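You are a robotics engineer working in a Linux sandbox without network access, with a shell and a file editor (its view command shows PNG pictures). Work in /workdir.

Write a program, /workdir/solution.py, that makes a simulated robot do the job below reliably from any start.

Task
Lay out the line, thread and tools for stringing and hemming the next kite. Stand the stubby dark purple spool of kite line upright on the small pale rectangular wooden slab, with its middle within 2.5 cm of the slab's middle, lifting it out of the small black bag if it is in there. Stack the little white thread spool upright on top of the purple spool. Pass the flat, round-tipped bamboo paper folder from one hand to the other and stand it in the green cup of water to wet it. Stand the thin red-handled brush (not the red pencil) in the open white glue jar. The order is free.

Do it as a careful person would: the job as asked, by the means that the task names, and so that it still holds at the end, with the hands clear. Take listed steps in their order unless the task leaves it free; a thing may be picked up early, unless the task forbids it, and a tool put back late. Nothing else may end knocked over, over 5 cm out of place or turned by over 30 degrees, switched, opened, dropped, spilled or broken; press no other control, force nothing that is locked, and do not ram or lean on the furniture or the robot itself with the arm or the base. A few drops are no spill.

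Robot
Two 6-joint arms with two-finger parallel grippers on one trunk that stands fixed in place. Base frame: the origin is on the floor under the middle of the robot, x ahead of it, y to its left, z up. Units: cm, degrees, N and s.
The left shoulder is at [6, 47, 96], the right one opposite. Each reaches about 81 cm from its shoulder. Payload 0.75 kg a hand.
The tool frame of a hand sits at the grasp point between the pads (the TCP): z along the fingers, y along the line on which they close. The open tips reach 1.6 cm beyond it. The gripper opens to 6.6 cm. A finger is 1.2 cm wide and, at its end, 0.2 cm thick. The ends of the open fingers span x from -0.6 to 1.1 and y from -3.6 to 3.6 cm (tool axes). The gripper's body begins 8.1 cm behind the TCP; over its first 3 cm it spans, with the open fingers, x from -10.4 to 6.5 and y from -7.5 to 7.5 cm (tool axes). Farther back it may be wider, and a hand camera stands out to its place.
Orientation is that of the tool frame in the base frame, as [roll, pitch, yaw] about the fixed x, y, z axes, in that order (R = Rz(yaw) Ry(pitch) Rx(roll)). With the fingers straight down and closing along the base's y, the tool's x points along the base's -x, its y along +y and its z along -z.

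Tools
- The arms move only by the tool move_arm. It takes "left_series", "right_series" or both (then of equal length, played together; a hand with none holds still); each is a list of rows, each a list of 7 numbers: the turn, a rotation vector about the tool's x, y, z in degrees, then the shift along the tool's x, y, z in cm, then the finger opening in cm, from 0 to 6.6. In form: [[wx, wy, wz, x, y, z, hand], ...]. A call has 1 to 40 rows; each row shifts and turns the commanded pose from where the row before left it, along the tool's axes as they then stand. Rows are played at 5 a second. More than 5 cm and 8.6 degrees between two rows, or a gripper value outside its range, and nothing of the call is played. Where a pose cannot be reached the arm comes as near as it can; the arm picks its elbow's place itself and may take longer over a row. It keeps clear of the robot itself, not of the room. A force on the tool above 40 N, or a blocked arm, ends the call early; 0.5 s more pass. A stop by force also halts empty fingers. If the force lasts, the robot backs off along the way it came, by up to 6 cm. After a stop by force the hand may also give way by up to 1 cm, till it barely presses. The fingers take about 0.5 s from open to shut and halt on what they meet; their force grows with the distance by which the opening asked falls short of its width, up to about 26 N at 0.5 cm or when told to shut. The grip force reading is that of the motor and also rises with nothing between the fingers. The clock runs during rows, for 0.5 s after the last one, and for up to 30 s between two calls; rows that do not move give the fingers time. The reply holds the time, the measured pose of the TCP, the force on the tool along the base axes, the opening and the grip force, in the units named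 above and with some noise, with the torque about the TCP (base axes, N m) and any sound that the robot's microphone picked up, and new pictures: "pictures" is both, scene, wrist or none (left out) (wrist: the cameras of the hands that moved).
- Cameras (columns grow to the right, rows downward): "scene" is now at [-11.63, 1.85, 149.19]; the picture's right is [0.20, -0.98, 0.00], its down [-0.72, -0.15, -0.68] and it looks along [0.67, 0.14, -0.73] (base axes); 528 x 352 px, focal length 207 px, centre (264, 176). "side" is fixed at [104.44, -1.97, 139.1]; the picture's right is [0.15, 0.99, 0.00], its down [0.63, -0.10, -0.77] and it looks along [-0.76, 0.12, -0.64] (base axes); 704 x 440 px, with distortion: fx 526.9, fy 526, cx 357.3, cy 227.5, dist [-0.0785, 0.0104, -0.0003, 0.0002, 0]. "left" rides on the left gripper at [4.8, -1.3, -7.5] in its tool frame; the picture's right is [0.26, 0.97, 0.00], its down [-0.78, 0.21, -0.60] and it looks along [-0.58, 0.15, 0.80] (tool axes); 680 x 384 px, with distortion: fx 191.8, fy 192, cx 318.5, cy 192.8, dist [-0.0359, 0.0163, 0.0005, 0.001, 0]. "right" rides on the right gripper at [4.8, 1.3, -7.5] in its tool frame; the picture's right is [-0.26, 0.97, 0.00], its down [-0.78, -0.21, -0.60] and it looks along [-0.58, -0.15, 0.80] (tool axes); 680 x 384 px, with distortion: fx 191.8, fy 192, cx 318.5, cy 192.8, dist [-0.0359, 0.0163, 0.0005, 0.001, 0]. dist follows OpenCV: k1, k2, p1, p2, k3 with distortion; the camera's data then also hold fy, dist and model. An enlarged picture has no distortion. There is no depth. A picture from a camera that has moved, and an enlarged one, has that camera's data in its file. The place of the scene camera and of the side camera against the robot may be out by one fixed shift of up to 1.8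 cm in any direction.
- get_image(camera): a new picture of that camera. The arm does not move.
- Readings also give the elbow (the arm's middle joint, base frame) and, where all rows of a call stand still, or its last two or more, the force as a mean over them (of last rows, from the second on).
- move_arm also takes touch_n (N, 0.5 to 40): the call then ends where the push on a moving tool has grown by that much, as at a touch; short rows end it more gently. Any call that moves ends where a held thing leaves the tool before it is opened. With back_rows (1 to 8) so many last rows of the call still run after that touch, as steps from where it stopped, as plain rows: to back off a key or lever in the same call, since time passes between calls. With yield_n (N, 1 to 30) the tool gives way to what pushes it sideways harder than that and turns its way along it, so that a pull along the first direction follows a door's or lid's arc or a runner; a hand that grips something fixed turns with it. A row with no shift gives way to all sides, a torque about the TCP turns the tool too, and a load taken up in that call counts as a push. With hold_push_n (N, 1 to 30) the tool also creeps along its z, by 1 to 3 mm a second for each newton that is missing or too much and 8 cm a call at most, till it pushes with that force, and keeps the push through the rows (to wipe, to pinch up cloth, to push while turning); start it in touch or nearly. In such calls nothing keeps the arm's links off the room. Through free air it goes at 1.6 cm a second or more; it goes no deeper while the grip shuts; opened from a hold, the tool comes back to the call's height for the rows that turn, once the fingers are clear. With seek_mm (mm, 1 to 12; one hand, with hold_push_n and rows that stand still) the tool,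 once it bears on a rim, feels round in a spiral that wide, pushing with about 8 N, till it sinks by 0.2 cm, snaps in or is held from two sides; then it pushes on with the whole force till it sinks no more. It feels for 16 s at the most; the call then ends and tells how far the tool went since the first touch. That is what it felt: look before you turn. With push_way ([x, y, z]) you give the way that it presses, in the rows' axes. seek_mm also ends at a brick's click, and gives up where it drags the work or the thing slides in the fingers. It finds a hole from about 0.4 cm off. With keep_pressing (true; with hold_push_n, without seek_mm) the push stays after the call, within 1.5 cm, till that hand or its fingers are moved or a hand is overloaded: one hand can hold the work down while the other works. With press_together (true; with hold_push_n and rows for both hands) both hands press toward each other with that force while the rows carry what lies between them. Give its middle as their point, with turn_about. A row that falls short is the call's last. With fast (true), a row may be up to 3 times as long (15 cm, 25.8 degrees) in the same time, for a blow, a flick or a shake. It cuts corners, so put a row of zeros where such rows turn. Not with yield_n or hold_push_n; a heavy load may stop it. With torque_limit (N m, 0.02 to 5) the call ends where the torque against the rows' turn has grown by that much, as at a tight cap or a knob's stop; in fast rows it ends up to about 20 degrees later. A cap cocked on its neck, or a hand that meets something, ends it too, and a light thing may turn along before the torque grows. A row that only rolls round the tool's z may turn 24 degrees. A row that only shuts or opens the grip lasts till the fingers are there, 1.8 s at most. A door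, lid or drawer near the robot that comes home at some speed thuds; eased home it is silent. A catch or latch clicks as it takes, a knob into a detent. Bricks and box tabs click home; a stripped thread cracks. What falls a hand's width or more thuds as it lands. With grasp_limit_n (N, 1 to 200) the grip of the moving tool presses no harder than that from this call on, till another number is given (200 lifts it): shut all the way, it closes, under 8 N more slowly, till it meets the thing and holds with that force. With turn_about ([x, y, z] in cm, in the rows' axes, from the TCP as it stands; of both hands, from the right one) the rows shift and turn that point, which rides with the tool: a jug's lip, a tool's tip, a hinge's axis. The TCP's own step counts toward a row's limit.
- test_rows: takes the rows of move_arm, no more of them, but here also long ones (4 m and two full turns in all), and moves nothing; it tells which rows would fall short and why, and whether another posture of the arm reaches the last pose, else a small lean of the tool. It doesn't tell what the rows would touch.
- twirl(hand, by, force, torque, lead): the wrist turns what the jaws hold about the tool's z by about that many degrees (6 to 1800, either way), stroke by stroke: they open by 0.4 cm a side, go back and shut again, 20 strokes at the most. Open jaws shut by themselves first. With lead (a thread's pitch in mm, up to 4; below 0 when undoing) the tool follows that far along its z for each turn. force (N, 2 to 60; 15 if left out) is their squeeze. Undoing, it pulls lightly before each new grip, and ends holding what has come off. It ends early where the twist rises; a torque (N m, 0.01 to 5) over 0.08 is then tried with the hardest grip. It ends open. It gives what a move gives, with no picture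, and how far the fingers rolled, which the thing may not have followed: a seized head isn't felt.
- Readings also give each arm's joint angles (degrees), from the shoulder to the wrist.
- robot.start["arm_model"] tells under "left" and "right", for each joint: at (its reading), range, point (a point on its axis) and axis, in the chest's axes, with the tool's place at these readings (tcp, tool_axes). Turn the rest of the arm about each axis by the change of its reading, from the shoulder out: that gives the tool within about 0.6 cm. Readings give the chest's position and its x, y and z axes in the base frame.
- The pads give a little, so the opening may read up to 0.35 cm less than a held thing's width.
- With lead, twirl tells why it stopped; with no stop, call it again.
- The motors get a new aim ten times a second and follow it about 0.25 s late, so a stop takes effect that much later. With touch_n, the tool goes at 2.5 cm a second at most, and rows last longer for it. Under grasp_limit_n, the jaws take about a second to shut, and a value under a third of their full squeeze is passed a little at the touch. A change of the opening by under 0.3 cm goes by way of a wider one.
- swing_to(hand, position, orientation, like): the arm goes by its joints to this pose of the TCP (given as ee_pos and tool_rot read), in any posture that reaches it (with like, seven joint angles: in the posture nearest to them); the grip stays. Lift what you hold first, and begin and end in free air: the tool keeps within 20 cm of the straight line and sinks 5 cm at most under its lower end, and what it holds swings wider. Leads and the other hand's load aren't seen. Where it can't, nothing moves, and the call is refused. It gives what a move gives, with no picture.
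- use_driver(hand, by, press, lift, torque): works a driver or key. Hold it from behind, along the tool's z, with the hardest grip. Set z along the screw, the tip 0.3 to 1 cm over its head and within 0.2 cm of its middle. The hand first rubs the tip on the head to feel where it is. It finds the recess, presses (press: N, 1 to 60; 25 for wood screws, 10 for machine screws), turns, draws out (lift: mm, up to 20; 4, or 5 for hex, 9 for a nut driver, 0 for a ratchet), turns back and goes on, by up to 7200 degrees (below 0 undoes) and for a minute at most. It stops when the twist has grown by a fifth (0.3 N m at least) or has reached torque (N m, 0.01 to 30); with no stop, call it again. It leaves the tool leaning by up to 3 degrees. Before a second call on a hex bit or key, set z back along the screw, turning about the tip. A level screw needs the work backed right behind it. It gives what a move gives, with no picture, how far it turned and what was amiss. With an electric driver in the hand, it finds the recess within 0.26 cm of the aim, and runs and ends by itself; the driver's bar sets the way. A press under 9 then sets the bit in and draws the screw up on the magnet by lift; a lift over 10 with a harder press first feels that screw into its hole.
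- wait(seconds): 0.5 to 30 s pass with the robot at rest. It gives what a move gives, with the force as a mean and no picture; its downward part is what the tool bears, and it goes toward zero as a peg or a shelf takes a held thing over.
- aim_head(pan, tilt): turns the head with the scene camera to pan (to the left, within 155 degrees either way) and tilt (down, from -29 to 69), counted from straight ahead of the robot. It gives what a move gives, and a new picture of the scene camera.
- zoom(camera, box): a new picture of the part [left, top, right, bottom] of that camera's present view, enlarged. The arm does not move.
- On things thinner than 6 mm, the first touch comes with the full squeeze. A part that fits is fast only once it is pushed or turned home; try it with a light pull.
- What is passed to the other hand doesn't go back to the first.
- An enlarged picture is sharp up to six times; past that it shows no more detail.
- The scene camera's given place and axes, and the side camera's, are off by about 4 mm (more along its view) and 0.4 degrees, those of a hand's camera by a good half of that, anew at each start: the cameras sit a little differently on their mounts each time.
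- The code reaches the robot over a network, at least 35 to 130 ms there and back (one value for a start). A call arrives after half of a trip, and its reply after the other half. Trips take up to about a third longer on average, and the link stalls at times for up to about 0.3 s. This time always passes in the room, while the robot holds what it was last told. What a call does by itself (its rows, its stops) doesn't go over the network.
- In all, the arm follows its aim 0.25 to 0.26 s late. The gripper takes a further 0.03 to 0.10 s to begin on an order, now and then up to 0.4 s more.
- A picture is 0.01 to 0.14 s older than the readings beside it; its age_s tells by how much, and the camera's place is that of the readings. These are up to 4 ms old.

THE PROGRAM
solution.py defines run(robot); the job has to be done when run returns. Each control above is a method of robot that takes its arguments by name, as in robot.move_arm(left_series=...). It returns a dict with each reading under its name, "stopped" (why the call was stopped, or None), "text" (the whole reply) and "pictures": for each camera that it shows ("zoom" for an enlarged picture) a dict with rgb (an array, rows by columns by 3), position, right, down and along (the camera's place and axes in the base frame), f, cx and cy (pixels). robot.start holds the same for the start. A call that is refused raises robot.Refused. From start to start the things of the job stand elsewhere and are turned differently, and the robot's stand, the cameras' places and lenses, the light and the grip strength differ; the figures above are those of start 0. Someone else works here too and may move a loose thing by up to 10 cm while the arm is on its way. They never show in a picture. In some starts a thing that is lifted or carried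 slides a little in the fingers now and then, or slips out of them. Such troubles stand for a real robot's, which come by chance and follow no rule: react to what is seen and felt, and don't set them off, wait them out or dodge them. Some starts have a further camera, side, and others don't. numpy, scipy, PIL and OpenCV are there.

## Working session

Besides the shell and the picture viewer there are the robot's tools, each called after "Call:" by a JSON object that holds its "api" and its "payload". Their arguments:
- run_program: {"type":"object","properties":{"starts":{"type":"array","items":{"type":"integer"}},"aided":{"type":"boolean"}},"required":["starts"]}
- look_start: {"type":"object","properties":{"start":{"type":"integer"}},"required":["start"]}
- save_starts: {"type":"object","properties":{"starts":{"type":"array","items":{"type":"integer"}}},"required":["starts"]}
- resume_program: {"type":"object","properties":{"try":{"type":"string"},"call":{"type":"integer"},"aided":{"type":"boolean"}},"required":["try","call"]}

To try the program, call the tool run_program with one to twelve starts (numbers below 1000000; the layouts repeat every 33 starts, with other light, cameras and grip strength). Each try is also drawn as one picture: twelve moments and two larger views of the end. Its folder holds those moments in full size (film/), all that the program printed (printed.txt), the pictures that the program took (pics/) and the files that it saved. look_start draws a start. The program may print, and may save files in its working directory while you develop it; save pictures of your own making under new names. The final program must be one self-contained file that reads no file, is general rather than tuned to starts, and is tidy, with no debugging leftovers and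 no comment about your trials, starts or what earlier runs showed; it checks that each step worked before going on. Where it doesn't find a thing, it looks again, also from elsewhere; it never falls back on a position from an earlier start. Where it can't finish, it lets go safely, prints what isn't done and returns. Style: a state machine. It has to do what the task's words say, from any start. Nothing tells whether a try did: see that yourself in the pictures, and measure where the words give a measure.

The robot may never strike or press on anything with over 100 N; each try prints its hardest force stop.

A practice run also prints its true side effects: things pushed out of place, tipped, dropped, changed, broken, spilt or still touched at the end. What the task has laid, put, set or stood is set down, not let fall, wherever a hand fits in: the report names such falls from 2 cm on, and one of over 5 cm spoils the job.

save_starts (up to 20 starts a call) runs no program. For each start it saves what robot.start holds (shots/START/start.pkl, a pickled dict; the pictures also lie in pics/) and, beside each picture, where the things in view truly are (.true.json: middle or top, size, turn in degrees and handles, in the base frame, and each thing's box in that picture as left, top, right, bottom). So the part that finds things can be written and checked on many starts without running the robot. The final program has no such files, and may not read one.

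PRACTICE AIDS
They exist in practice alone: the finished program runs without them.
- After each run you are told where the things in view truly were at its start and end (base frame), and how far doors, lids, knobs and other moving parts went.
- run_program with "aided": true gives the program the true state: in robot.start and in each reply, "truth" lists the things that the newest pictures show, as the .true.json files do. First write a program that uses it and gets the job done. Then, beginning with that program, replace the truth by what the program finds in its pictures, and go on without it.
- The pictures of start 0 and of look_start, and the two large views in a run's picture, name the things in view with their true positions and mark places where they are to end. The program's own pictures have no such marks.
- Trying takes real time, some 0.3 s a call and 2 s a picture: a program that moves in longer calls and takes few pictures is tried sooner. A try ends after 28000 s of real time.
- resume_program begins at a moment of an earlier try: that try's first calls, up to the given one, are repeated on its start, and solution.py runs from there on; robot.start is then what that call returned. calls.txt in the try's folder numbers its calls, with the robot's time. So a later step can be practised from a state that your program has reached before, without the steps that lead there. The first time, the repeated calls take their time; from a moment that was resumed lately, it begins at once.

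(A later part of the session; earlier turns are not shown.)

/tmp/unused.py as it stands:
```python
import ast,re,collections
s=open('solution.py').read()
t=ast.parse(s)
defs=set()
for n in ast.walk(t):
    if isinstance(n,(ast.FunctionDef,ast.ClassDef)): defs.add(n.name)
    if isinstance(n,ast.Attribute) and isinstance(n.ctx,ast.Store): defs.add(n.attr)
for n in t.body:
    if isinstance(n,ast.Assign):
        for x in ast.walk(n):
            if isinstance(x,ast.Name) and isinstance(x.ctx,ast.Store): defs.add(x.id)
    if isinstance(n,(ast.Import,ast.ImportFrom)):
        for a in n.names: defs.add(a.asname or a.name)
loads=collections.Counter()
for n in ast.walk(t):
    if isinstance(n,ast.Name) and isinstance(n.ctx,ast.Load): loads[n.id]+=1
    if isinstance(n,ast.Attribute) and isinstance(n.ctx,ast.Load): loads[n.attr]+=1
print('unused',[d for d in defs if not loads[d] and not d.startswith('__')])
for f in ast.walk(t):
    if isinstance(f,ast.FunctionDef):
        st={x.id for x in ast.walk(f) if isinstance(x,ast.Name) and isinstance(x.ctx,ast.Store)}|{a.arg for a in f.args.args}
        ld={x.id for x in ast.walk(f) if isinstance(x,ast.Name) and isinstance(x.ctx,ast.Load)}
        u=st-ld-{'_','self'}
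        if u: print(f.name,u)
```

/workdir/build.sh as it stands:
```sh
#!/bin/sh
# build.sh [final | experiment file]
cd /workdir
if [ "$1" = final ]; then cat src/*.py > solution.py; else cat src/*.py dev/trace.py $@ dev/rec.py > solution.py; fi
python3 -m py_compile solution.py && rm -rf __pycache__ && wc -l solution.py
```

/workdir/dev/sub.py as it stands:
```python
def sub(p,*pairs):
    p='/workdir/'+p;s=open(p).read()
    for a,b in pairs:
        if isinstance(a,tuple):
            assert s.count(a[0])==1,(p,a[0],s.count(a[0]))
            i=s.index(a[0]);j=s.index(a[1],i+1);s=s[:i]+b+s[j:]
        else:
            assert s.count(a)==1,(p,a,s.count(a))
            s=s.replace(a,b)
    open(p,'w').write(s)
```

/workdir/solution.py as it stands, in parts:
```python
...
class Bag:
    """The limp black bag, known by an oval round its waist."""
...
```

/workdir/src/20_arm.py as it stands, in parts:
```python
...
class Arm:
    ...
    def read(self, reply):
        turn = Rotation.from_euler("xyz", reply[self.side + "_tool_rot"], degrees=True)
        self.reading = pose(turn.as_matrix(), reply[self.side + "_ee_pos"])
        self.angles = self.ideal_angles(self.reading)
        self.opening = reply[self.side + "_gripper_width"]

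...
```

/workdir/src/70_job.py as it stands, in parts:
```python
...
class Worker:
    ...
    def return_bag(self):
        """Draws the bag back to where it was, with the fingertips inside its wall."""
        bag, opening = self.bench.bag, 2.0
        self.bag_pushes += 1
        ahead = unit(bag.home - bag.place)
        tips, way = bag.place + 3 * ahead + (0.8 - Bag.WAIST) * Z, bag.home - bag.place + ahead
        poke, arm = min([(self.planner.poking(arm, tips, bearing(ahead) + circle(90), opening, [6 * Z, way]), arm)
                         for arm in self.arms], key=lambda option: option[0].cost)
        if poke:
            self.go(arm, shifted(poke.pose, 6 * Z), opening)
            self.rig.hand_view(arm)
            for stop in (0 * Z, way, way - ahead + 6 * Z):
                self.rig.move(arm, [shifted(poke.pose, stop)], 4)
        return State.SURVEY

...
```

```bash
cd /workdir && python3 - <<'E'
exec(open('dev/sub.py').read())
sub('src/70_job.py',("(0.8 - Bag.WAIST) * Z, bag.home - bag.place + ahead","(0.8 - Bag.WAIST) * Z, bag.home - bag.place"))
E
./build.sh final && python3 /tmp/unused.py; awk 'length>120' solution.py; cp solution.py keep/final_039.py; cp -r src keep/src_039; cat src/10_geometry.py src/20_arm.py
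```

```text
1712 solution.py
unused ['choose', 'pick', 'return_bag', 'recover', 'unsnag', 'hand_over', 'unbag']
"""Lays out the line, thread, paper folder and glue brush for the next kite.

Lengths are in cm and angles in radians, unless a name or a comment says degrees.
Everything is placed in one frame, that of the table as the scene camera sees it. Each hand
finds its own true pose in that frame by matching the wood grain in its camera's pictures.
"""
import itertools
from dataclasses import dataclass
from enum import Enum, auto
from functools import cached_property

import cv2
import numpy as np
from scipy import ndimage
from scipy.spatial import ConvexHull
from scipy.spatial.transform import Rotation

SIDES = ("left", "right")
X, Y, Z = np.eye(3)
DEG = np.pi / 180
TABLE = 71.8  # height given to the table top; the hands learn where that is for them


# ---------------------------------------------------------------- geometry

def rot(vector):
    """Rotation matrices from rotation vectors."""
    vector = np.array(vector, float)
    flat = Rotation.from_rotvec(vector.reshape(-1, 3)).as_matrix()
    return flat.reshape(vector.shape[:-1] + (3, 3))


def about(axis, angle):
    return rot(np.asarray(angle, float)[..., None] * axis)


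def rotvec(matrix):
    return Rotation.from_matrix(matrix).as_rotvec()


def pose(turn=np.eye(3), place=(0, 0, 0)):
    """4 x 4 poses; either part may be a stack."""
    turn, place = np.asarray(turn), np.asarray(place)
    out = np.zeros(np.broadcast_shapes(turn.shape[:-2], place.shape[:-1]) + (4, 4))
    out[..., :3, :3], out[..., :3, 3], out[..., 3, 3] = turn, place, 1
    return out


def inv(poses):
    return np.linalg.inv(poses)


def apply(poses, points):
    return np.asarray(points) @ poses[..., :3, :3].swapaxes(-1, -2) + poses[..., None, :3, 3]


def shifted(poses, by):
    return pose(place=by) @ poses


def difference(a, b):
    """Shift and rotation vector that lead from pose b to pose a."""
    return np.r_[a[:3, 3] - b[:3, 3], rotvec(a[:3, :3] @ b[:3, :3].T)]


def length(vectors):
    return np.linalg.norm(vectors, axis=-1)


def unit(vectors):
    return vectors / np.maximum(length(vectors), 1e-9)[..., None]


def bearing(vectors):
    return np.arctan2(vectors[..., 1], vectors[..., 0])


def level(angle):
    """Horizontal unit vectors at these bearings."""
    angle = np.asarray(angle, float)
    return np.stack([np.cos(angle), np.sin(angle), np.zeros_like(angle)], -1)


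def combinations(*choices):
    """One flat array for each list of choices; together they run through all combinations."""
    return [a.ravel() for a in np.meshgrid(*choices, indexing="ij")]


def lattice(xs, ys, zs):
    return np.stack(combinations(xs, ys, zs), -1).astype(float)


def circle(step):
    """Angles all round, this many degrees apart."""
    return np.arange(0, 360, step) * DEG


def filled(corners, spacing=1.5):
    """Points about this far apart throughout a convex body, its edges included."""
    corners = corners[::len(corners) // 40 + 1]
    a, b = np.triu_indices(len(corners))
    points = np.linspace(corners[a], corners[b], 24).reshape(-1, 3)
    points = points[np.argsort(-length(points - corners.mean(0)))]
    return points[np.unique(np.floor(points / spacing), axis=0, return_index=True)[1]]


def hand_turn(heading, tilt):
    """Tool axes with level jaws and the fingers tilted from straight down toward the heading."""
    return about(Z, heading) @ about(Y, -np.asarray(tilt)) @ np.diag([-1.0, 1.0, -1.0])


def climb(score, spread, rounds=6, tries=160):
    """Maximises a vectorised score near zero by a random search that narrows."""
    dice = np.random.default_rng(0)
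    best, spread = np.zeros(len(spread)), np.array(spread, float)
    for _ in range(rounds):
        trial = best + dice.normal(size=(tries, len(best))) * spread
        trial[0] = best
        best, spread = trial[np.argmax(score(trial))], spread * 0.55
    return best


# ---------------------------------------------------------------- arms

OPEN = 6.6
EMPTY = 0.12  # jaws that shut to less than this hold nothing
FINGERTIP = 1.6  # how far the tips reach beyond the TCP
PAD_MIDDLE = 0.3  # tool x of the pads' middle line
PLATE_FRONT, PLATE_HEIGHT = 18.5, 83.5  # the edge of the plate that bears the arms


def hand_parts(opening):
    """Corners of the convex pieces of a hand, in its tool frame: two fingers, two knuckles, the body."""
    wedge = np.array([[-0.15, 0, 1.6], [0.9, 0, 1.6], [-0.15, 0.1, 1.6], [0.9, 0.1, 1.6],
                      [-1.25, 0, -5.2], [2.0, 0, -5.2], [-0.9, 2.8, -3], [1.6, 2.8, -3]])
    knuckle = np.vstack([lattice([-1, 1.9], [1.6, 4], [-3.1]), lattice([-1.4, 2.2], [0, 4.6], [-4.8, -7])])
    fingers = [(part + [0, opening / 2, 0]) * [1, sign, 1] for part in (wedge, knuckle) for sign in (-1, 1)]
    return fingers + [lattice([-3.5, 3.5], [-7.5, 7.5], [-7.5, -11]),
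                      lattice([-10.4, 6.5], [-3.2, 3.2], [-7.5, -13]),
                      lattice([-3.5, 3.5], [-3.5, 3.5], [-11, -23])]


class Arm:
    """Kinematics of one arm, with what has been learnt of its errors and its friction.

    The angles are waist, shoulder, elbow, forearm roll, wrist pitch and wrist roll; all are
    zero with the arm stretched level along x.
    """

    AXES = (Z, Y, Y, X, Y, X)
    TOOL = about(Y, 90 * DEG)
    # Joint offsets, sag of four joints, tool shift and turn, table shift, turn and scale.
    ERROR_SPREAD = np.r_[np.array([0.8, 0.6, 0.7, 2.2, 1.5, 3, 0.6, 0.3, 0.3, 0.4]) * DEG,
                         [0.1] * 3, [0.3 * DEG] * 3, [1.5] * 3, [0.4 * DEG] * 3, 0.007]
    DRIFT = np.r_[[0.06 * DEG] * 6, [0] * 17]
    PICTURE_SPREAD = np.r_[[0.03] * 3, [0.12 * DEG] * 3]

    def __init__(self, start, side):
        self.side = side
        model, joints = start["arm_model"][side], [0, 1, 3, 4, 5, 6]
        chest = pose(np.array(start["chest axes"]).T, start["chest position"])
        chain = apply(chest, [model["point"][i] for i in (1, 3, 5)] + [model["tcp"]])
        self.shoulder, self.links = chain[0], length(np.diff(chain, axis=0))
        self.errors = np.zeros(len(self.ERROR_SPREAD))
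        self.doubt = np.diag(self.ERROR_SPREAD ** 2)
        # How far the command leads each joint while that turns backward and forward.
        self.lead = np.array([[-0.2, -1.85, -0.6, -0.25, -0.35, -0.25], [0.2, -0.25, 0.25, 0.25, 0.3, 0.25]]) * DEG
        self.read(start)
        self.command, self.aim_known, self.jaws = self.angles, False, OPEN
        self.camera = inv(self.reading) @ camera_pose(start["pictures"][side])

        axes = np.array(model["axis"])[joints] @ chest[:3, :3].T
        sense = np.sign([a @ t @ b for a, t, b in zip(axes, self.link_turns(self.angles), self.AXES)])
        travel = (np.array(model["range"]) - np.array(start[side + "_joint angles"])[:, None])[joints] * DEG
        self.end_stops = np.sort(self.angles[:, None] + sense[:, None] * travel).T
        self.limits = self.end_stops.copy()
        self.limits[0, [2, 4]] = 10 * DEG, 15 * DEG  # off the straight elbow and wrist
        self.limits[:, 3] = -130 * DEG, 130 * DEG

    def read(self, reply):
        turn = Rotation.from_euler("xyz", reply[self.side + "_tool_rot"], degrees=True)
        self.reading = pose(turn.as_matrix(), reply[self.side + "_ee_pos"])
        self.angles = self.ideal_angles(self.reading)
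        self.opening = reply[self.side + "_gripper_width"]

    def link_turns(self, angles):
        turns = [about(axis, angles[..., i]) for i, axis in enumerate(self.AXES)]
        return list(itertools.accumulate(turns, np.matmul))

    def skeleton(self, angles):
        """Elbow, wrist and tool pose of the arm as built."""
        turns = self.link_turns(angles)
        elbow = self.shoulder + turns[1][..., 0] * self.links[0]
        wrist = elbow + turns[2][..., 0] * self.links[1]
        return elbow, wrist, pose(turns[5] @ self.TOOL, wrist + turns[5][..., 0] * self.links[2])

    def ideal_angles(self, poses):
        upper, fore, hand = self.links
        reach = poses[..., :3, 3] - hand * poses[..., :3, 2] - self.shoulder
        elbow = np.arccos(np.clip((length(reach) ** 2 - upper ** 2 - fore ** 2) / (2 * upper * fore), -1, 1))
        shoulder = (-np.arctan2(reach[..., 2], length(reach[..., :2]))
                    - np.arctan2(fore * np.sin(elbow), upper + fore * np.cos(elbow)))
        forearm = about(Z, bearing(reach)) @ about(Y, shoulder + elbow)
        m = forearm.swapaxes(-1, -2) @ poses[..., :3, :3] @ self.TOOL.T
        return np.stack([bearing(reach), shoulder, elbow, np.arctan2(m[..., 1, 0], -m[..., 2, 0]),
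                         np.arccos(np.clip(m[..., 0, 0], -1, 1)), np.arctan2(m[..., 0, 1], m[..., 0, 2])], -1)

    @staticmethod
    def joint_errors(angles, errors):
        _, shoulder, elbow, roll, pitch, _ = np.moveaxis(angles, -1, 0)
        fore, zero = shoulder + elbow, np.zeros_like(roll)
        load = np.stack([zero, (np.cos(shoulder) + np.cos(fore)) * 0.7, np.cos(fore),
                         np.cos(fore) * np.sin(roll) * np.sin(pitch),
                         np.cos(fore) * np.cos(roll) * np.cos(pitch) - np.sin(fore) * np.sin(pitch), zero], -1)
        return errors[:6] + load * np.r_[0, errors[6:10], 0]

    def true_pose(self, angles, errors=None):
        """Where the tool really is when the joints read these angles."""
        e = self.errors if errors is None else errors
        tool = self.skeleton(angles + self.joint_errors(angles, e))[2] @ pose(rot(e[13:16]), e[10:13])
        tool[..., :3, 3] = (tool[..., :3, 3] - self.shoulder) * (1 + e[22])
        return pose(rot(e[19:22]), self.shoulder + e[16:19]) @ tool

    def angles_for(self, poses):
        """What the joints must read for the tool to really be at these poses."""
        e = self.errors
        tool = inv(pose(rot(e[19:22]), self.shoulder + e[16:19])) @ poses
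        tool[..., :3, 3] = tool[..., :3, 3] / (1 + e[22]) + self.shoulder
        angles = self.ideal_angles(tool @ inv(pose(rot(e[13:16]), e[10:13])))
        return angles - self.joint_errors(angles - e[:6], e)

    @property
    def pose(self):
        return self.true_pose(self.angles)

    @property
    def offset(self):
        """How far the arm's foot stands from its given place."""
        return self.errors[16:19]

    def plate(self, shares, xs):
        """Points on the plate that bears the arms, these shares of the way from its middle to this arm."""
        return lattice(xs, np.multiply(shares, self.shoulder[1]), [PLATE_HEIGHT]) + self.offset

    def slack(self, poses):
        """Degrees left to the nearest joint limit; below zero where a pose is out of reach."""
        angles = self.angles_for(poses)
        return np.minimum(angles - self.limits[0], self.limits[1] - angles).min(-1) / DEG

    def learn(self, camera, covariance):
        """Kalman update of the errors from a measured pose of the hand's camera; odd ones count less."""
        def predict(errors):
            return self.true_pose(self.angles, errors) @ self.camera

        expected = predict(self.errors)
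        slope = np.array([difference(predict(self.errors + step), expected)
                          for step in np.eye(len(self.errors)) * 1e-4]).T / 1e-4
        doubt = self.doubt + np.diag(self.DRIFT ** 2)
        noise = covariance + np.diag(self.PICTURE_SPREAD ** 2)
        surprise, spread = difference(camera, expected), slope @ doubt @ slope.T + noise
        oddness = max(1, surprise @ inv(spread) @ surprise / 15)
        gain = doubt @ slope.T @ inv(spread + (oddness ** 2 - 1) * covariance)
        self.errors = self.errors + gain @ surprise
        self.doubt = doubt - gain @ slope @ doubt

    def commands_along(self, angles):
        """Joint commands that lead the wanted angles by as much as friction holds them back."""
        lead, commands = self.command - self.angles, []
        for before, after in zip([self.angles, *angles], angles):
            lead = np.clip(lead + 10 * (after - before), *self.lead)
            commands.append(after + lead)
        return np.array(commands)

    def learn_friction(self, wanted, moved):
        """Adapts the leads of the joints that were still being dragged when a move ended."""
        for way, sign in enumerate((-1, 1)):
            dragged = np.isclose(self.command - wanted, self.lead[way]) & (moved * sign > 0.1 * DEG)
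            self.lead[way] += dragged * np.clip(0.5 * (wanted - self.angles), -0.25 * DEG, 0.25 * DEG)
        self.lead = np.sort(np.clip(self.lead, -2.5 * DEG, 1.5 * DEG), axis=0)
```

Call:
{"api": "run_program", "payload": {"starts": [594,595,596,597,598,599,600,601,602,603,604]}}

```text
start 594: the program ran to its end; ended at 318 s after 223 calls; force stops 0; side effects: none; picture: runs/039_start594/film.png
truly, at the start (base frame, cm): line spool middle [58.4, -15.4, 73.8], turned -19.0 degrees; dye sample board middle [48.3, 2.1, 72.2], turned 12.0 degrees; thread spool middle [33.9, -7.1, 73.9], turned 176.0 degrees; bamboo paper folder middle [42.7, -18.9, 72.1], turned -135.0 degrees; rinse cup middle [43.4, 23.3, 76.1], turned 117.0 degrees; glue brush middle [33.6, 12.5, 72.1], turned -102.0 degrees; glue jar middle [57.7, 26.7, 76.4], turned 142.0 degrees; small open bag middle [60.5, -17.8, 73.4]; paper offcut middle [58.5, -10.8, 72.0], its own corners [[54.9, -9.4, 71.8], [56.0, -12.0, 71.8], [59.4, -12.3, 72.1], [61.8, -9.5, 71.8]], 100% lying open; paper offcut middle [59.0, -3.7, 72.0], its own corners [[56.8, 0.2, 71.8], [57.8, -5.0, 72.2], [60.7, -8.0, 71.8], [59.9, 2.4, 71.8]], 100% lying open; paper offcut middle [62.3, -8.5, 72.0], its own corners [[60.2, -7.7, 71.9], [60.7, -8.7, 71.9], [64.5, -10.0, 71.8], [63.1, -7.8, 71.8]], 100% lying open; paper offcut middle [64.7, -6.4, 72.0], its own corners [[64.2, -3.9, 71.8], [63.3, -8.0, 71.8], [65.8, -7.3, 72.0], [65.9, -5.3, 71.8]], 100% lying open; paper offcut middle [62.2, -0.3, 71.9], its own corners [[60.0, 2.7, 71.8], [56.9, 0.4, 71.8], [65.8, -3.6, 71.8], [65.5, -0.3, 71.8]], 100% lying open; paper offcut middle [65.2, 3.0, 71.9], its own corners [[63.2, 4.3, 72.3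], [63.5, 0.6, 71.9], [66.7, -0.5, 71.8], [66.8, 5.4, 71.8]], 100% lying open
truly, at the end (base frame, cm): line spool middle [48.2, 2.1, 74.7], turned -35.0 degrees; dye sample board middle [48.3, 2.1, 72.2], turned 12.0 degrees; thread spool middle [48.3, 2.0, 78.8], turned -171.0 degrees; bamboo paper folder middle [43.9, 24.9, 79.3], turned -106.0 degrees; rinse cup middle [43.4, 23.3, 76.1], turned 117.0 degrees; glue brush middle [57.8, 24.8, 80.6], turned 97.0 degrees; glue jar middle [57.7, 26.7, 76.4], turned 142.0 degrees; small open bag middle [60.8, -18.8, 73.3]; paper offcut middle [58.5, -10.8, 72.0], its own corners [[54.9, -9.5, 71.8], [56.1, -12.0, 71.8], [59.5, -12.3, 72.1], [61.8, -9.4, 71.8]], 100% lying open
Setback: the paper folder has slipped out
Setback: the right arm fell short: stopped in row 1 (right hand): the held thing left the tool; the commanded pose is now the measured one
All done.

start 595: the program ran to its end; ended at 243 s after 147 calls; force stops 0; side effects: none; picture: runs/039_start595/film.png
truly, at the start (base frame, cm): line spool middle [47.6, -22.8, 73.8], turned -9.0 degrees; dye sample board middle [35.1, -2.1, 72.2], turned 101.0 degrees; thread spool middle [31.8, -15.2, 73.9], turned 3.0 degrees; bamboo paper folder middle [38.3, -24.0, 72.1], turned 113.0 degrees; rinse cup middle [37.1, 28.7, 76.1], turned -123.0 degrees; glue brush middle [31.1, 11.3, 72.1], turned 158.0 degrees; glue jar middle [53.4, 25.9, 76.4], turned -65.0 degrees; small open bag middle [55.5, -22.8, 73.4]; paper offcut middle [53.5, -15.8, 72.0], its own corners [[49.9, -14.4, 71.8], [51.0, -17.0, 71.8], [54.4, -17.3, 72.1], [56.8, -14.5, 71.8]], 100% lying open; paper offcut middle [57.3, -13.5, 72.0], its own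 corners [[55.2, -12.7, 71.9], [55.7, -13.7, 71.9], [59.5, -15.0, 71.8], [58.1, -12.8, 71.8]], 100% lying open; paper offcut middle [54.0, -8.7, 72.0], its own corners [[51.8, -4.8, 71.8], [52.8, -10.0, 72.2], [55.7, -13.0, 71.8], [54.9, -2.6, 71.8]], 100% lying open; paper offcut middle [59.7, -11.4, 72.0], its own corners [[59.2, -8.9, 71.8], [58.3, -13.0, 71.8], [60.8, -12.3, 72.0], [60.9, -10.3, 71.8]], 100% lying open; paper offcut middle [57.2, -5.3, 71.9], its own corners [[55.0, -2.3, 71.8], [51.9, -4.6, 71.8], [60.8, -8.6, 71.8], [60.5, -5.3, 71.8]], 100% lying open; paper offcut middle [60.2, -2.0, 71.9], its own corners [[58.2, -0.7, 72.3], [58.5, -4.4, 71.9], [61.7, -5.5, 71.8], [61.8, 0.4, 71.8]], 100% lying open; paper strip middle [73.3, -30.0, 72.0], its own corners [[64.8, -28.2, 72.0], [65.1, -30.7, 72.0], [82.0, -31.1, 72.0], [81.3, -29.0, 72.0]], 100% lying open
truly, at the end (base frame, cm): line spool middle [35.1, -2.0, 74.7], turned -167.0 degrees; dye sample board middle [35.1, -2.1, 72.2], turned 101.0 degrees; thread spool middle [35.0, -1.9, 78.8], turned 158.0 degrees; bamboo paper folder middle [38.5, 29.8, 78.6], turned -143.0 degrees; rinse cup middle [37.1, 28.7, 76.1], turned -123.0 degrees; glue brush middle [53.5, 24.0, 80.6], turned 102.0 degrees; glue jar middle [53.4, 25.9, 76.4], turned -65.0 degrees; small open bag middle [55.5, -22.8, 73.4]; paper offcut middle [53.5, -15.8, 72.0], its own corners [[49.9, -14.4, 71.8], [51.0, -17.0, 71.8], [54.4, -17.3, 72.1], [56.8, -14.5, 71.8]], 100% lying open; paper offcut middle [57.3, -13.5, 72.0], its own corners [[55.2, -12.7, 71.9], [55.7, -13.7, 71.9], [59.5, -15.0, 71.8], [58.1, -12.8, 71.8]], 100% lying open; paper offcut middle [54.0, -8.7, 72.0], its own corners [[51.8, -4.8,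 71.8], [52.8, -10.0, 72.2], [55.7, -13.0, 71.8], [54.9, -2.6, 71.8]], 100% lying open; paper offcut middle [59.7, -11.4, 72.0], its own corners [[59.2, -8.9, 71.8], [58.3, -13.0, 71.8], [60.8, -12.3, 72.0], [60.9, -10.3, 71.8]], 100% lying open; paper strip middle [73.3, -30.0, 72.0], its own corners [[64.8, -28.2, 72.0], [65.1, -30.7, 72.0], [82.0, -31.1, 72.0], [81.3, -29.0, 72.0]], 100% lying open
All done.

start 596: the program ran to its end; ended at 235 s after 150 calls; force stops 0; side effects: none; picture: runs/039_start596/film.png
truly, at the start (base frame, cm): line spool middle [57.5, -20.0, 73.8], turned -80.0 degrees; dye sample board middle [41.8, -4.4, 72.2], turned 179.0 degrees; thread spool middle [31.9, 2.9, 73.9], turned 161.0 degrees; bamboo paper folder middle [42.2, -23.0, 72.1], turned -116.0 degrees; rinse cup middle [39.4, 27.7, 76.1], turned -119.0 degrees; glue brush middle [49.7, 8.6, 72.1], turned -17.0 degrees; glue jar middle [50.9, 26.1, 76.4], turned -173.0 degrees; paper offcut middle [53.5, -15.8, 72.0], its own corners [[49.9, -14.4, 71.8], [51.0, -17.0, 71.8], [54.4, -17.3, 72.1], [56.8, -14.5, 71.8]], 100% lying open; paper offcut middle [54.0, -8.7, 72.0], its own corners [[51.8, -4.8, 71.8], [52.8, -10.0, 72.2], [55.7, -13.0, 71.8], [54.9, -2.6, 71.8]], 100% lying open; small open bag middle [55.5, -22.8, 73.4]; paper offcut middle [57.3, -13.5, 72.0], its own corners [[55.2, -12.7, 71.9], [55.7, -13.7, 71.9], [59.5, -14.9, 71.8], [58.1, -12.8, 71.8]], 100% lying open; paper offcut middle [57.2, -5.3, 71.9], its own corners [[55.0, -2.3, 71.8], [51.9, -4.5, 71.8], [60.8, -8.6, 71.8], [60.5, -5.3, 71.8]], 100% lying open; paper offcut middle [59.7, -11.4, 72.0], its own corners [[59.2, -8.9, 71.8], [58.3, -13.0, 71.8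], [60.8, -12.3, 72.0], [60.9, -10.3, 71.8]], 100% lying open; paper offcut middle [60.2, -2.0, 71.9], its own corners [[58.2, -0.7, 72.3], [58.5, -4.4, 71.9], [61.7, -5.5, 71.8], [61.8, 0.5, 71.8]], 100% lying open
truly, at the end (base frame, cm): line spool middle [42.1, -4.6, 74.7], turned -35.0 degrees; dye sample board middle [41.8, -4.4, 72.2], turned 179.0 degrees; thread spool middle [41.9, -4.6, 78.8], turned -109.0 degrees; bamboo paper folder middle [39.2, 26.0, 79.2], turned 85.0 degrees; rinse cup middle [39.4, 27.7, 76.1], turned -119.0 degrees; glue brush middle [51.2, 24.3, 80.5], turned 100.0 degrees; glue jar middle [50.9, 26.1, 76.4], turned -173.0 degrees; small open bag middle [55.5, -22.8, 73.4]; paper offcut middle [53.5, -15.8, 72.0], its own corners [[49.9, -14.4, 71.8], [51.0, -17.0, 71.8], [54.4, -17.3, 72.1], [56.8, -14.5, 71.8]], 100% lying open; paper offcut middle [57.3, -13.5, 72.0], its own corners [[55.2, -12.7, 71.9], [55.7, -13.7, 71.9], [59.5, -14.9, 71.8], [58.1, -12.8, 71.8]], 100% lying open; paper offcut middle [54.0, -8.7, 72.0], its own corners [[51.8, -4.8, 71.8], [52.8, -10.0, 72.2], [55.7, -13.0, 71.8], [54.9, -2.6, 71.8]], 100% lying open; paper offcut middle [59.7, -11.4, 72.0], its own corners [[59.2, -8.9, 71.8], [58.3, -13.0, 71.8], [60.8, -12.3, 72.0], [60.9, -10.3, 71.8]], 100% lying open; paper strip middle [73.3, -30.0, 72.0], its own corners [[64.8, -28.2, 72.0], [65.1, -30.7, 72.0], [82.0, -31.1, 72.0], [81.3, -29.0, 72.0]], 100% lying open
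All done.

start 597: the program ran to its end; ended at 283 s after 191 calls; force stops 0; side effects: none; picture: runs/039_start597/film.png
truly, at the start (base frame, cm): line spool middle [49.2, -30.5, 73.8], turned 149.0 degrees; dye sample board middle [46.7, -9.9, 72.2], turned -158.0 degrees; thread spool middle [32.1, -13.9, 73.9], turned 67.0 degrees; bamboo paper folder middle [40.5, -28.3, 72.1], turned -77.0 degrees; rinse cup middle [44.3, 20.3, 76.1], turned 48.0 degrees; glue brush middle [38.1, 3.1, 72.1], turned -180.0 degrees; glue jar middle [55.8, 15.3, 76.4], turned 38.0 degrees; small open bag middle [60.5, -27.8, 73.4]; paper offcut middle [58.5, -20.8, 72.0], its own corners [[54.9, -19.4, 71.8], [56.0, -22.0, 71.8], [59.4, -22.3, 72.1], [61.8, -19.5, 71.8]], 100% lying open; paper offcut middle [62.3, -18.5, 72.0], its own corners [[60.2, -17.7, 71.9], [60.7, -18.7, 71.9], [64.5, -19.9, 71.8], [63.1, -17.8, 71.8]], 100% lying open; paper offcut middle [59.0, -13.7, 72.0], its own corners [[56.8, -9.8, 71.8], [57.8, -15.0, 72.2], [60.7, -18.0, 71.8], [59.9, -7.6, 71.8]], 100% lying open; paper offcut middle [62.2, -10.3, 71.9], its own corners [[60.0, -7.3, 71.8], [56.9, -9.5, 71.8], [65.8, -13.6, 71.8], [65.5, -10.3, 71.8]], 100% lying open; paper offcut middle [64.7, -16.4, 72.0], its own corners [[64.2, -13.9, 71.8], [63.3, -18.0, 71.8], [65.8, -17.3, 72.0], [65.9, -15.3, 71.8]], 100% lying open; paper offcut middle [65.2, -7.0, 71.9], its own corners [[63.2, -5.7, 72.3], [63.5, -9.4, 71.9], [66.7, -10.5, 71.8], [66.8, -4.5, 71.8]], 100% lying open
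truly, at the end (base frame, cm): line spool middle [46.7, -9.9, 74.7], turned 64.0 degrees; dye sample board middle [46.7, -9.9, 72.2], turned -158.0 degrees; thread spool middle [46.6, -10.0, 78.8], turned -51.0 degrees; bamboo paper folder middle [44.8, 21.9, 79.3], turned -107.0 degrees; rinse cup middle [44.3, 20.3, 76.1], turned 48.0 degrees; glue brush middle [56.2, 13.5, 80.6], turned 93.0 degrees; glue jar middle [55.8, 15.3, 76.4], turned 38.0 degrees; small open bag middle [60.5, -27.8, 73.4]; paper offcut middle [58.5, -20.8, 72.0], its own corners [[54.9, -19.4, 71.8], [56.0, -22.0, 71.8], [59.4, -22.3, 72.1], [61.8, -19.5, 71.8]], 100% lying open; paper offcut middle [62.3, -18.5, 72.0], its own corners [[60.2, -17.7, 71.9], [60.7, -18.7, 71.9], [64.5, -19.9, 71.8], [63.1, -17.8, 71.8]], 100% lying open; paper offcut middle [59.0, -13.7, 72.0], its own corners [[56.8, -9.8, 71.8], [57.8, -15.0, 72.2], [60.7, -18.0, 71.8], [59.9, -7.6, 71.8]], 100% lying open; paper offcut middle [64.7, -16.4, 72.0], its own corners [[64.2, -13.9, 71.8], [63.3, -18.0, 71.8], [65.8, -17.3, 72.0], [65.9, -15.3, 71.8]], 100% lying open; paper offcut middle [62.2, -10.3, 71.9], its own corners [[60.0, -7.3, 71.8], [56.9, -9.5, 71.8], [65.8, -13.6, 71.8], [65.5, -10.3, 71.8]], 100% lying open
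Setback: the left arm fell short: stopped in row 9 (left hand): the held thing left the tool; the commanded pose is now the measured one
Setback: the right arm fell short: stopped in row 11 (right hand): the held thing left the tool; the commanded pose is now the measured one
All done.

start 598: the program ran to its end; ended at 215 s after 146 calls; force stops 0; side effects: none; picture: runs/039_start598/film.png
truly, at the start (base frame, cm): line spool middle [49.7, -28.9, 73.8], turned -5.0 degrees; dye sample board middle [38.4, -6.1, 72.2], turned 4.0 degrees; thread spool middle [25.5, -2.8, 73.9], turned -103.0 degrees; bamboo paper folder middle [37.0, -26.1, 72.1], turned 26.0 degrees; rinse cup middle [36.1, 32.6, 76.1], turned 75.0 degrees; glue brush middle [41.5, 6.9, 72.1], turned 176.0 degrees; glue jar middle [50.6, 17.6, 76.4], turned 22.0 degrees
truly, at the end (base frame, cm): line spool middle [38.4, -6.2, 74.7], turned -144.0 degrees; dye sample board middle [38.4, -6.1, 72.2], turned 4.0 degrees; thread spool middle [38.4, -6.3, 78.8], turned 170.0 degrees; bamboo paper folder middle [37.6, 33.5, 78.6], turned -152.0 degrees; rinse cup middle [36.1, 32.6, 76.1], turned 75.0 degrees; glue brush middle [50.2, 15.7, 80.6], turned 73.0 degrees; glue jar middle [50.6, 17.6, 76.4], turned 22.0 degrees; small open bag middle [55.7, -22.7, 73.4]; paper offcut middle [53.5, -15.8, 72.0], its own corners [[49.9, -14.4, 71.8], [51.0, -17.0, 71.8], [54.4, -17.3, 72.1], [56.8, -14.5, 71.8]], 100% lying open; paper offcut middle [57.3, -13.5, 72.0], its own corners [[55.2, -12.7, 71.9], [55.7, -13.7, 71.9], [59.5, -15.0, 71.8], [58.1, -12.8, 71.8]], 100% lying open; paper offcut middle [54.0, -8.7, 72.0], its own corners [[51.8, -4.8, 71.8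], [52.8, -10.0, 72.2], [55.7, -13.0, 71.8], [54.9, -2.6, 71.8]], 100% lying open; paper offcut middle [59.7, -11.4, 72.0], its own corners [[59.2, -8.9, 71.8], [58.3, -13.0, 71.8], [60.8, -12.3, 72.0], [60.9, -10.3, 71.8]], 100% lying open; paper strip middle [73.3, -30.0, 72.0], its own corners [[64.8, -28.2, 72.0], [65.1, -30.7, 72.0], [82.0, -31.1, 72.0], [81.3, -29.0, 72.0]], 100% lying open
All done.

start 599: the program ran to its end; ended at 233 s after 143 calls; force stops 0; side effects: none; picture: runs/039_start599/film.png
truly, at the start (base frame, cm): line spool middle [43.7, -21.0, 73.8], turned 94.0 degrees; dye sample board middle [41.0, 0.0, 72.2], turned 175.0 degrees; thread spool middle [30.2, -11.9, 73.9], turned 165.0 degrees; bamboo paper folder middle [36.4, -17.7, 72.1], turned -99.0 degrees; rinse cup middle [38.8, 34.0, 76.1], turned 5.0 degrees; glue brush middle [30.0, 22.8, 72.1], turned 75.0 degrees; glue jar middle [50.6, 27.1, 76.4], turned -143.0 degrees; paper offcut middle [57.2, -0.3, 71.9], its own corners [[55.0, 2.7, 71.8], [51.9, 0.4, 71.8], [60.8, -3.6, 71.8], [60.5, -0.3, 71.8]], 100% lying open; paper offcut middle [54.0, -3.7, 72.0], its own corners [[51.8, 0.2, 71.8], [52.8, -5.0, 72.2], [55.7, -8.0, 71.8], [54.9, 2.4, 71.8]], 100% lying open; paper offcut middle [60.2, 3.0, 71.9], its own corners [[58.2, 4.3, 72.3], [58.5, 0.6, 71.9], [61.7, -0.5, 71.8], [61.8, 5.4, 71.8]], 100% lying open; paper offcut middle [53.5, -10.8, 72.0], its own corners [[49.9, -9.4, 71.8], [51.0, -12.0, 71.8], [54.4, -12.3, 72.1], [56.8, -9.5, 71.8]], 100% lying open; small open bag middle [55.5, -17.8, 73.4]
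truly, at the end (base frame, cm): line spool middle [41.0, -0.1, 74.7], turned 175.0 degrees; dye sample board middle [41.0, 0.0, 72.2], turned 175.0 degrees; thread spool middle [41.0, -0.1, 78.8], turned 68.0 degrees; bamboo paper folder middle [40.5, 34.8, 78.7], turned -155.0 degrees; rinse cup middle [38.8, 34.0, 76.1], turned 5.0 degrees; glue brush middle [50.0, 25.4, 80.6], turned 70.0 degrees; glue jar middle [50.6, 27.1, 76.4], turned -143.0 degrees; small open bag middle [55.5, -17.8, 73.4]; paper offcut middle [53.5, -10.8, 72.0], its own corners [[49.9, -9.4, 71.8], [51.0, -12.0, 71.8], [54.4, -12.3, 72.1], [56.8, -9.5, 71.8]], 100% lying open; paper offcut middle [57.3, -8.5, 72.0], its own corners [[55.2, -7.7, 71.9], [55.7, -8.7, 71.9], [59.5, -10.0, 71.8], [58.1, -7.8, 71.8]], 100% lying open; paper strip middle [73.3, -25.0, 72.0], its own corners [[64.8, -23.2, 72.0], [65.1, -25.7, 72.0], [82.0, -26.1, 72.0], [81.3, -24.0, 72.0]], 100% lying open; paper offcut middle [59.7, -6.4, 72.0], its own corners [[59.2, -3.9, 71.8], [58.3, -8.0, 71.8], [60.8, -7.3, 72.0], [60.9, -5.3, 71.8]], 100% lying open
All done.

start 600: the program ran to its end; ended at 221 s after 150 calls; force stops 0; side effects: none; picture: runs/039_start600/film.png
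truly, at the start (base frame, cm): line spool middle [57.5, -30.2, 73.8], turned -149.0 degrees; dye sample board middle [45.0, -7.1, 72.2], turned 140.0 degrees; thread spool middle [31.6, -16.6, 73.9], turned -9.0 degrees; bamboo paper folder middle [43.6, -26.8, 72.1], turned 156.0 degrees; rinse cup middle [38.8, 28.8, 76.1], turned -107.0 degrees; glue brush middle [41.8, 15.8, 72.1], turned -41.0 degrees; glue jar middle [65.3, 17.8, 76.4], turned -117.0 degrees; paper offcut middle [58.5, -20.8, 72.0], its own corners [[54.9, -19.4, 71.8], [56.0, -22.0, 71.8], [59.4, -22.3, 72.1], [61.8, -19.5, 71.8]], 100% lying open; paper offcut middle [59.0, -13.7, 72.0], its own corners [[56.8, -9.8, 71.8], [57.8, -15.0, 72.2], [60.7, -18.0, 71.8], [59.9, -7.6, 71.8]], 100% lying open; small open bag middle [60.5, -27.8, 73.4]; paper offcut middle [62.3, -18.5, 72.0], its own corners [[60.2, -17.7, 71.9], [60.7, -18.7, 71.9], [64.5, -20.0, 71.8], [63.1, -17.8, 71.8]], 100% lying open; paper offcut middle [62.2, -10.3, 71.9], its own corners [[60.0, -7.3, 71.8], [56.9, -9.6, 71.8], [65.8, -13.6, 71.8], [65.5, -10.3, 71.8]], 100% lying open; paper offcut middle [64.7, -16.4, 72.0], its own corners [[64.2, -13.9, 71.8], [63.3, -18.0, 71.8], [65.8, -17.3, 72.0], [65.9, -15.3, 71.8]], 100% lying open; paper offcut middle [65.2, -7.0, 71.9], its own corners [[63.2, -5.7, 72.3], [63.5, -9.4, 71.9], [66.7, -10.5, 71.8], [66.8, -4.6, 71.8]], 100% lying open
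truly, at the end (base frame, cm): line spool middle [44.8, -7.2, 74.7], turned -117.0 degrees; dye sample board middle [45.0, -7.1, 72.2], turned 140.0 degrees; thread spool middle [44.7, -7.3, 78.8], turned -174.0 degrees; bamboo paper folder middle [40.2, 29.9, 79.3], turned -130.0 degrees; rinse cup middle [38.8, 28.8, 76.1], turned -107.0 degrees; glue brush middle [65.9, 16.0, 80.6], turned 115.0 degrees; glue jar middle [65.3, 17.8, 76.4], turned -117.0 degrees; small open bag middle [60.3, -28.0, 73.4]; paper offcut middle [58.5, -20.8, 72.0], its own corners [[54.9, -19.4, 71.8], [56.0, -22.0, 71.8], [59.4, -22.3, 72.1], [61.8, -19.5, 71.8]], 100% lying open; paper offcut middle [62.3, -18.5, 72.0], its own corners [[60.2, -17.7, 71.9], [60.7, -18.7, 71.9], [64.5, -20.0, 71.8], [63.1, -17.8, 71.8]], 100% lying open; paper offcut middle [59.0, -13.7, 72.0], its own corners [[56.8, -9.8, 71.8], [57.8, -15.0, 72.2], [60.7, -18.0, 71.8], [59.9, -7.6, 71.8]], 100% lying open; paper offcut middle [64.7, -16.4, 72.0], its own corners [[64.2, -13.9, 71.8], [63.3, -18.0, 71.8], [65.8, -17.3, 72.0], [65.9, -15.3, 71.8]], 100% lying open; paper offcut middle [62.2, -10.3, 71.9], its own corners [[60.0, -7.3, 71.8], [56.9, -9.6, 71.8], [65.8, -13.6, 71.8], [65.5, -10.3, 71.8]], 100% lying open
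All done.

start 601: the program ran to its end; ended at 231 s after 154 calls; force stops 0; side effects: none; picture: runs/039_start601/film.png
truly, at the start (base frame, cm): line spool middle [67.5, -16.2, 73.9], turned 174.0 degrees; dye sample board middle [52.0, -3.4, 72.2], turned -135.0 degrees; thread spool middle [37.2, -10.6, 73.9], turned 56.0 degrees; bamboo paper folder middle [39.9, -26.8, 72.1], turned 162.0 degrees; rinse cup middle [48.5, 33.4, 76.1], turned 165.0 degrees; glue brush middle [49.1, 9.1, 72.1], turned -178.0 degrees; glue jar middle [67.0, 20.5, 76.4], turned 75.0 degrees
truly, at the end (base frame, cm): line spool middle [52.1, -3.4, 74.7], turned -154.0 degrees; dye sample board middle [52.0, -3.4, 72.2], turned -135.0 degrees; thread spool middle [52.0, -3.3, 78.8], turned -32.0 degrees; bamboo paper folder middle [48.6, 35.3, 78.8], turned -95.0 degrees; rinse cup middle [48.5, 33.4, 76.1], turned 165.0 degrees; glue brush middle [67.6, 19.3, 79.9], turned 123.0 degrees; glue jar middle [67.0, 20.5, 76.4], turned 75.0 degrees; small open bag middle [67.8, -14.1, 73.7]; paper offcut middle [64.8, -11.6, 72.3], its own corners [[61.0, -12.0, 72.9], [62.8, -9.9, 73.0], [66.1, -10.3, 72.0], [67.7, -13.6, 72.0]], 100% lying open
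All done.

start 602: the program ran to its end; ended at 233 s after 158 calls; force stops 0; side effects: none; picture: runs/039_start602/film.png
truly, at the start (base frame, cm): line spool middle [55.5, -20.7, 73.8], turned 158.0 degrees; dye sample board middle [41.5, -3.3, 72.2], turned -125.0 degrees; thread spool middle [26.2, 6.3, 73.9], turned -38.0 degrees; bamboo paper folder middle [33.8, -21.9, 72.1], turned 72.0 degrees; rinse cup middle [40.9, 26.8, 76.1], turned 36.0 degrees; glue brush middle [37.1, 14.8, 72.1], turned 155.0 degrees; glue jar middle [55.6, 18.7, 76.4], turned -177.0 degrees; paper offcut middle [54.0, -8.7, 72.0], its own corners [[51.8, -4.8, 71.8], [52.8, -10.0, 72.2], [55.7, -13.0, 71.8], [54.9, -2.6, 71.8]], 100% lying open; paper offcut middle [57.2, -5.3, 71.9], its own corners [[55.0, -2.3, 71.8], [51.9, -4.6, 71.8], [60.8, -8.6, 71.8], [60.5, -5.3, 71.8]], 100% lying open; paper offcut middle [60.2, -2.0, 71.9], its own corners [[58.2, -0.7, 72.3], [58.5, -4.4, 71.9], [61.7, -5.5, 71.8], [61.8, 0.4, 71.8]], 100% lying open
truly, at the end (base frame, cm): line spool middle [41.4, -3.4, 74.7], turned -134.0 degrees; dye sample board middle [41.5, -3.3, 72.2], turned -125.0 degrees; thread spool middle [41.3, -3.4, 78.8], turned 51.0 degrees; bamboo paper folder middle [42.1, 28.2, 78.7], turned -129.0 degrees; rinse cup middle [40.9, 26.8, 76.1], turned 36.0 degrees; glue brush middle [55.8, 16.8, 80.6], turned 96.0 degrees; glue jar middle [55.6, 18.7, 76.4], turned -177.0 degrees; small open bag middle [55.5, -22.8, 73.4]; paper offcut middle [53.5, -15.8, 72.0], its own corners [[49.9, -14.4, 71.8], [51.0, -17.0, 71.8], [54.4, -17.3, 72.1], [56.8, -14.5, 71.8]], 100% lying open; paper offcut middle [57.3, -13.5, 72.0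], its own corners [[55.2, -12.7, 71.9], [55.7, -13.7, 71.9], [59.5, -15.0, 71.8], [58.1, -12.8, 71.8]], 100% lying open; paper offcut middle [54.0, -8.7, 72.0], its own corners [[51.8, -4.8, 71.8], [52.8, -10.0, 72.2], [55.7, -13.0, 71.8], [54.9, -2.6, 71.8]], 100% lying open; paper offcut middle [59.7, -11.4, 72.0], its own corners [[59.2, -8.9, 71.8], [58.3, -13.0, 71.8], [60.8, -12.3, 72.0], [60.9, -10.3, 71.8]], 100% lying open; paper strip middle [73.3, -30.0, 72.0], its own corners [[64.8, -28.2, 72.0], [65.1, -30.7, 72.0], [82.0, -31.1, 72.0], [81.3, -29.0, 72.0]], 100% lying open
All done.

start 603: the program ran to its end; ended at 231 s after 153 calls; force stops 0; side effects: none; picture: runs/039_start603/film.png
truly, at the start (base frame, cm): line spool middle [57.5, -20.1, 73.8], turned -34.0 degrees; dye sample board middle [40.6, -5.2, 72.2], turned 16.0 degrees; thread spool middle [27.9, -3.5, 73.9], turned -84.0 degrees; bamboo paper folder middle [38.0, -22.5, 72.1], turned 20.0 degrees; rinse cup middle [48.5, 31.4, 76.1], turned -34.0 degrees; glue brush middle [33.1, 12.7, 72.1], turned -13.0 degrees; glue jar middle [54.2, 18.0, 76.4], turned -118.0 degrees; small open bag middle [55.6, -18.1, 73.5]; paper offcut middle [53.5, -10.8, 72.0], its own corners [[49.9, -9.4, 71.8], [51.0, -12.0, 71.8], [54.4, -12.3, 72.1], [56.8, -9.5, 71.8]], 100% lying open; paper offcut middle [57.3, -8.5, 72.0], its own corners [[55.2, -7.7, 71.9], [55.7, -8.7, 71.9], [59.5, -10.0, 71.8], [58.1, -7.8, 71.8]], 100% lying open; paper offcut middle [54.0, -3.7, 72.0], its own corners [[51.8, 0.2, 71.8], [52.8, -5.0, 72.2], [55.7, -8.0, 71.8], [54.9, 2.4, 71.8]], 100% lying open; paper offcut middle [59.7, -6.4, 72.0], its own corners [[59.2, -3.9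, 71.8], [58.3, -8.0, 71.8], [60.8, -7.3, 72.0], [60.9, -5.3, 71.8]], 100% lying open; paper offcut middle [57.2, -0.3, 71.9], its own corners [[55.0, 2.7, 71.8], [51.9, 0.4, 71.8], [60.8, -3.6, 71.8], [60.5, -0.3, 71.8]], 100% lying open; paper offcut middle [60.2, 3.0, 71.9], its own corners [[58.2, 4.3, 72.3], [58.5, 0.6, 71.9], [61.7, -0.5, 71.8], [61.8, 5.4, 71.8]], 100% lying open; paper strip middle [73.3, -25.0, 72.0], its own corners [[64.8, -23.2, 72.0], [65.1, -25.7, 72.0], [82.0, -26.1, 72.0], [81.3, -24.0, 72.0]], 100% lying open
truly, at the end (base frame, cm): line spool middle [40.6, -5.1, 74.7], turned 63.0 degrees; dye sample board middle [40.6, -5.2, 72.2], turned 16.0 degrees; thread spool middle [40.5, -5.2, 78.8], turned -171.0 degrees; bamboo paper folder middle [49.5, 32.9, 78.7], turned -123.0 degrees; rinse cup middle [48.5, 31.4, 76.1], turned -34.0 degrees; glue brush middle [54.0, 16.1, 80.5], turned 82.0 degrees; glue jar middle [54.2, 18.0, 76.4], turned -118.0 degrees; small open bag middle [55.8, -18.4, 73.5]; paper offcut middle [53.5, -10.8, 72.0], its own corners [[49.9, -9.4, 71.8], [51.0, -12.0, 71.8], [54.4, -12.3, 72.1], [56.8, -9.5, 71.8]], 100% lying open; paper offcut middle [57.3, -8.5, 72.0], its own corners [[55.2, -7.7, 71.9], [55.7, -8.7, 71.9], [59.5, -10.0, 71.8], [58.1, -7.8, 71.8]], 100% lying open; paper strip middle [73.3, -25.0, 72.0], its own corners [[64.8, -23.2, 72.0], [65.1, -25.7, 72.0], [82.0, -26.1, 72.0], [81.3, -24.0, 72.0]], 100% lying open
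All done.

start 604: the program ran to its end; ended at 217 s after 148 calls; force stops 0; side effects: none; picture: runs/039_start604/film.png
truly, at the start (base frame, cm): line spool middle [47.0, -22.6, 73.8], turned 80.0 degrees; dye sample board middle [40.7, -4.7, 72.2], turned 80.0 degrees; thread spool middle [26.4, -5.6, 73.9], turned 169.0 degrees; bamboo paper folder middle [37.1, -28.4, 72.1], turned 179.0 degrees; rinse cup middle [44.3, 18.3, 76.1], turned 13.0 degrees; glue brush middle [28.0, 15.3, 72.1], turned -116.0 degrees; glue jar middle [52.5, 7.6, 76.4], turned -16.0 degrees; small open bag middle [52.9, -23.4, 73.7]; paper offcut middle [53.5, -15.8, 72.0], its own corners [[49.9, -14.4, 71.8], [51.0, -17.0, 71.8], [54.4, -17.3, 72.1], [56.8, -14.5, 71.8]], 100% lying open; paper offcut middle [54.0, -8.7, 72.0], its own corners [[51.8, -4.8, 71.8], [52.8, -10.0, 72.2], [55.7, -13.0, 71.8], [54.9, -2.6, 71.8]], 100% lying open; paper offcut middle [57.3, -13.5, 72.0], its own corners [[55.2, -12.7, 71.9], [55.7, -13.7, 71.9], [59.5, -15.0, 71.8], [58.1, -12.8, 71.8]], 100% lying open; paper offcut middle [59.7, -11.4, 72.0], its own corners [[59.2, -8.9, 71.8], [58.3, -13.0, 71.8], [60.8, -12.3, 72.0], [60.9, -10.3, 71.8]], 100% lying open
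truly, at the end (base frame, cm): line spool middle [40.7, -4.8, 74.7], turned -20.0 degrees; dye sample board middle [40.7, -4.7, 72.2], turned 80.0 degrees; thread spool middle [40.8, -4.8, 78.8], turned 74.0 degrees; bamboo paper folder middle [44.2, 20.0, 79.3], turned -88.0 degrees; rinse cup middle [44.3, 18.3, 76.1], turned 13.0 degrees; glue brush middle [51.6, 5.9, 80.6], turned 66.0 degrees; glue jar middle [52.5, 7.6, 76.4], turned -16.0 degrees; small open bag middle [53.2, -24.6, 73.7]; paper offcut middle [53.5, -15.8, 72.0], its own corners [[49.9, -14.4, 71.8], [51.0, -17.0, 71.8], [54.4, -17.3, 72.1], [56.8, -14.5, 71.8]], 100% lying open; paper offcut middle [57.3, -13.5, 72.0], its own corners [[55.2, -12.7, 71.9], [55.7, -13.7, 71.9], [59.5, -15.0, 71.8], [58.1, -12.8, 71.8]], 100% lying open; paper offcut middle [59.7, -11.4, 72.0], its own corners [[59.2, -8.9, 71.8], [58.3, -13.0, 71.8], [60.8, -12.3, 72.0], [60.9, -10.3, 71.8]], 100% lying open; paper strip middle [73.3, -30.0, 72.0], its own corners [[64.8, -28.2, 72.0], [65.1, -30.7, 72.0], [82.0, -31.1, 72.0], [81.3, -29.0, 72.0]], 100% lying open; paper offcut middle [54.0, -8.7, 72.0], its own corners [[51.8, -4.8, 71.8], [52.8, -10.0, 72.2], [55.7, -13.0, 71.8], [54.9, -2.6, 71.8]], 100% lying open
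All done.
```

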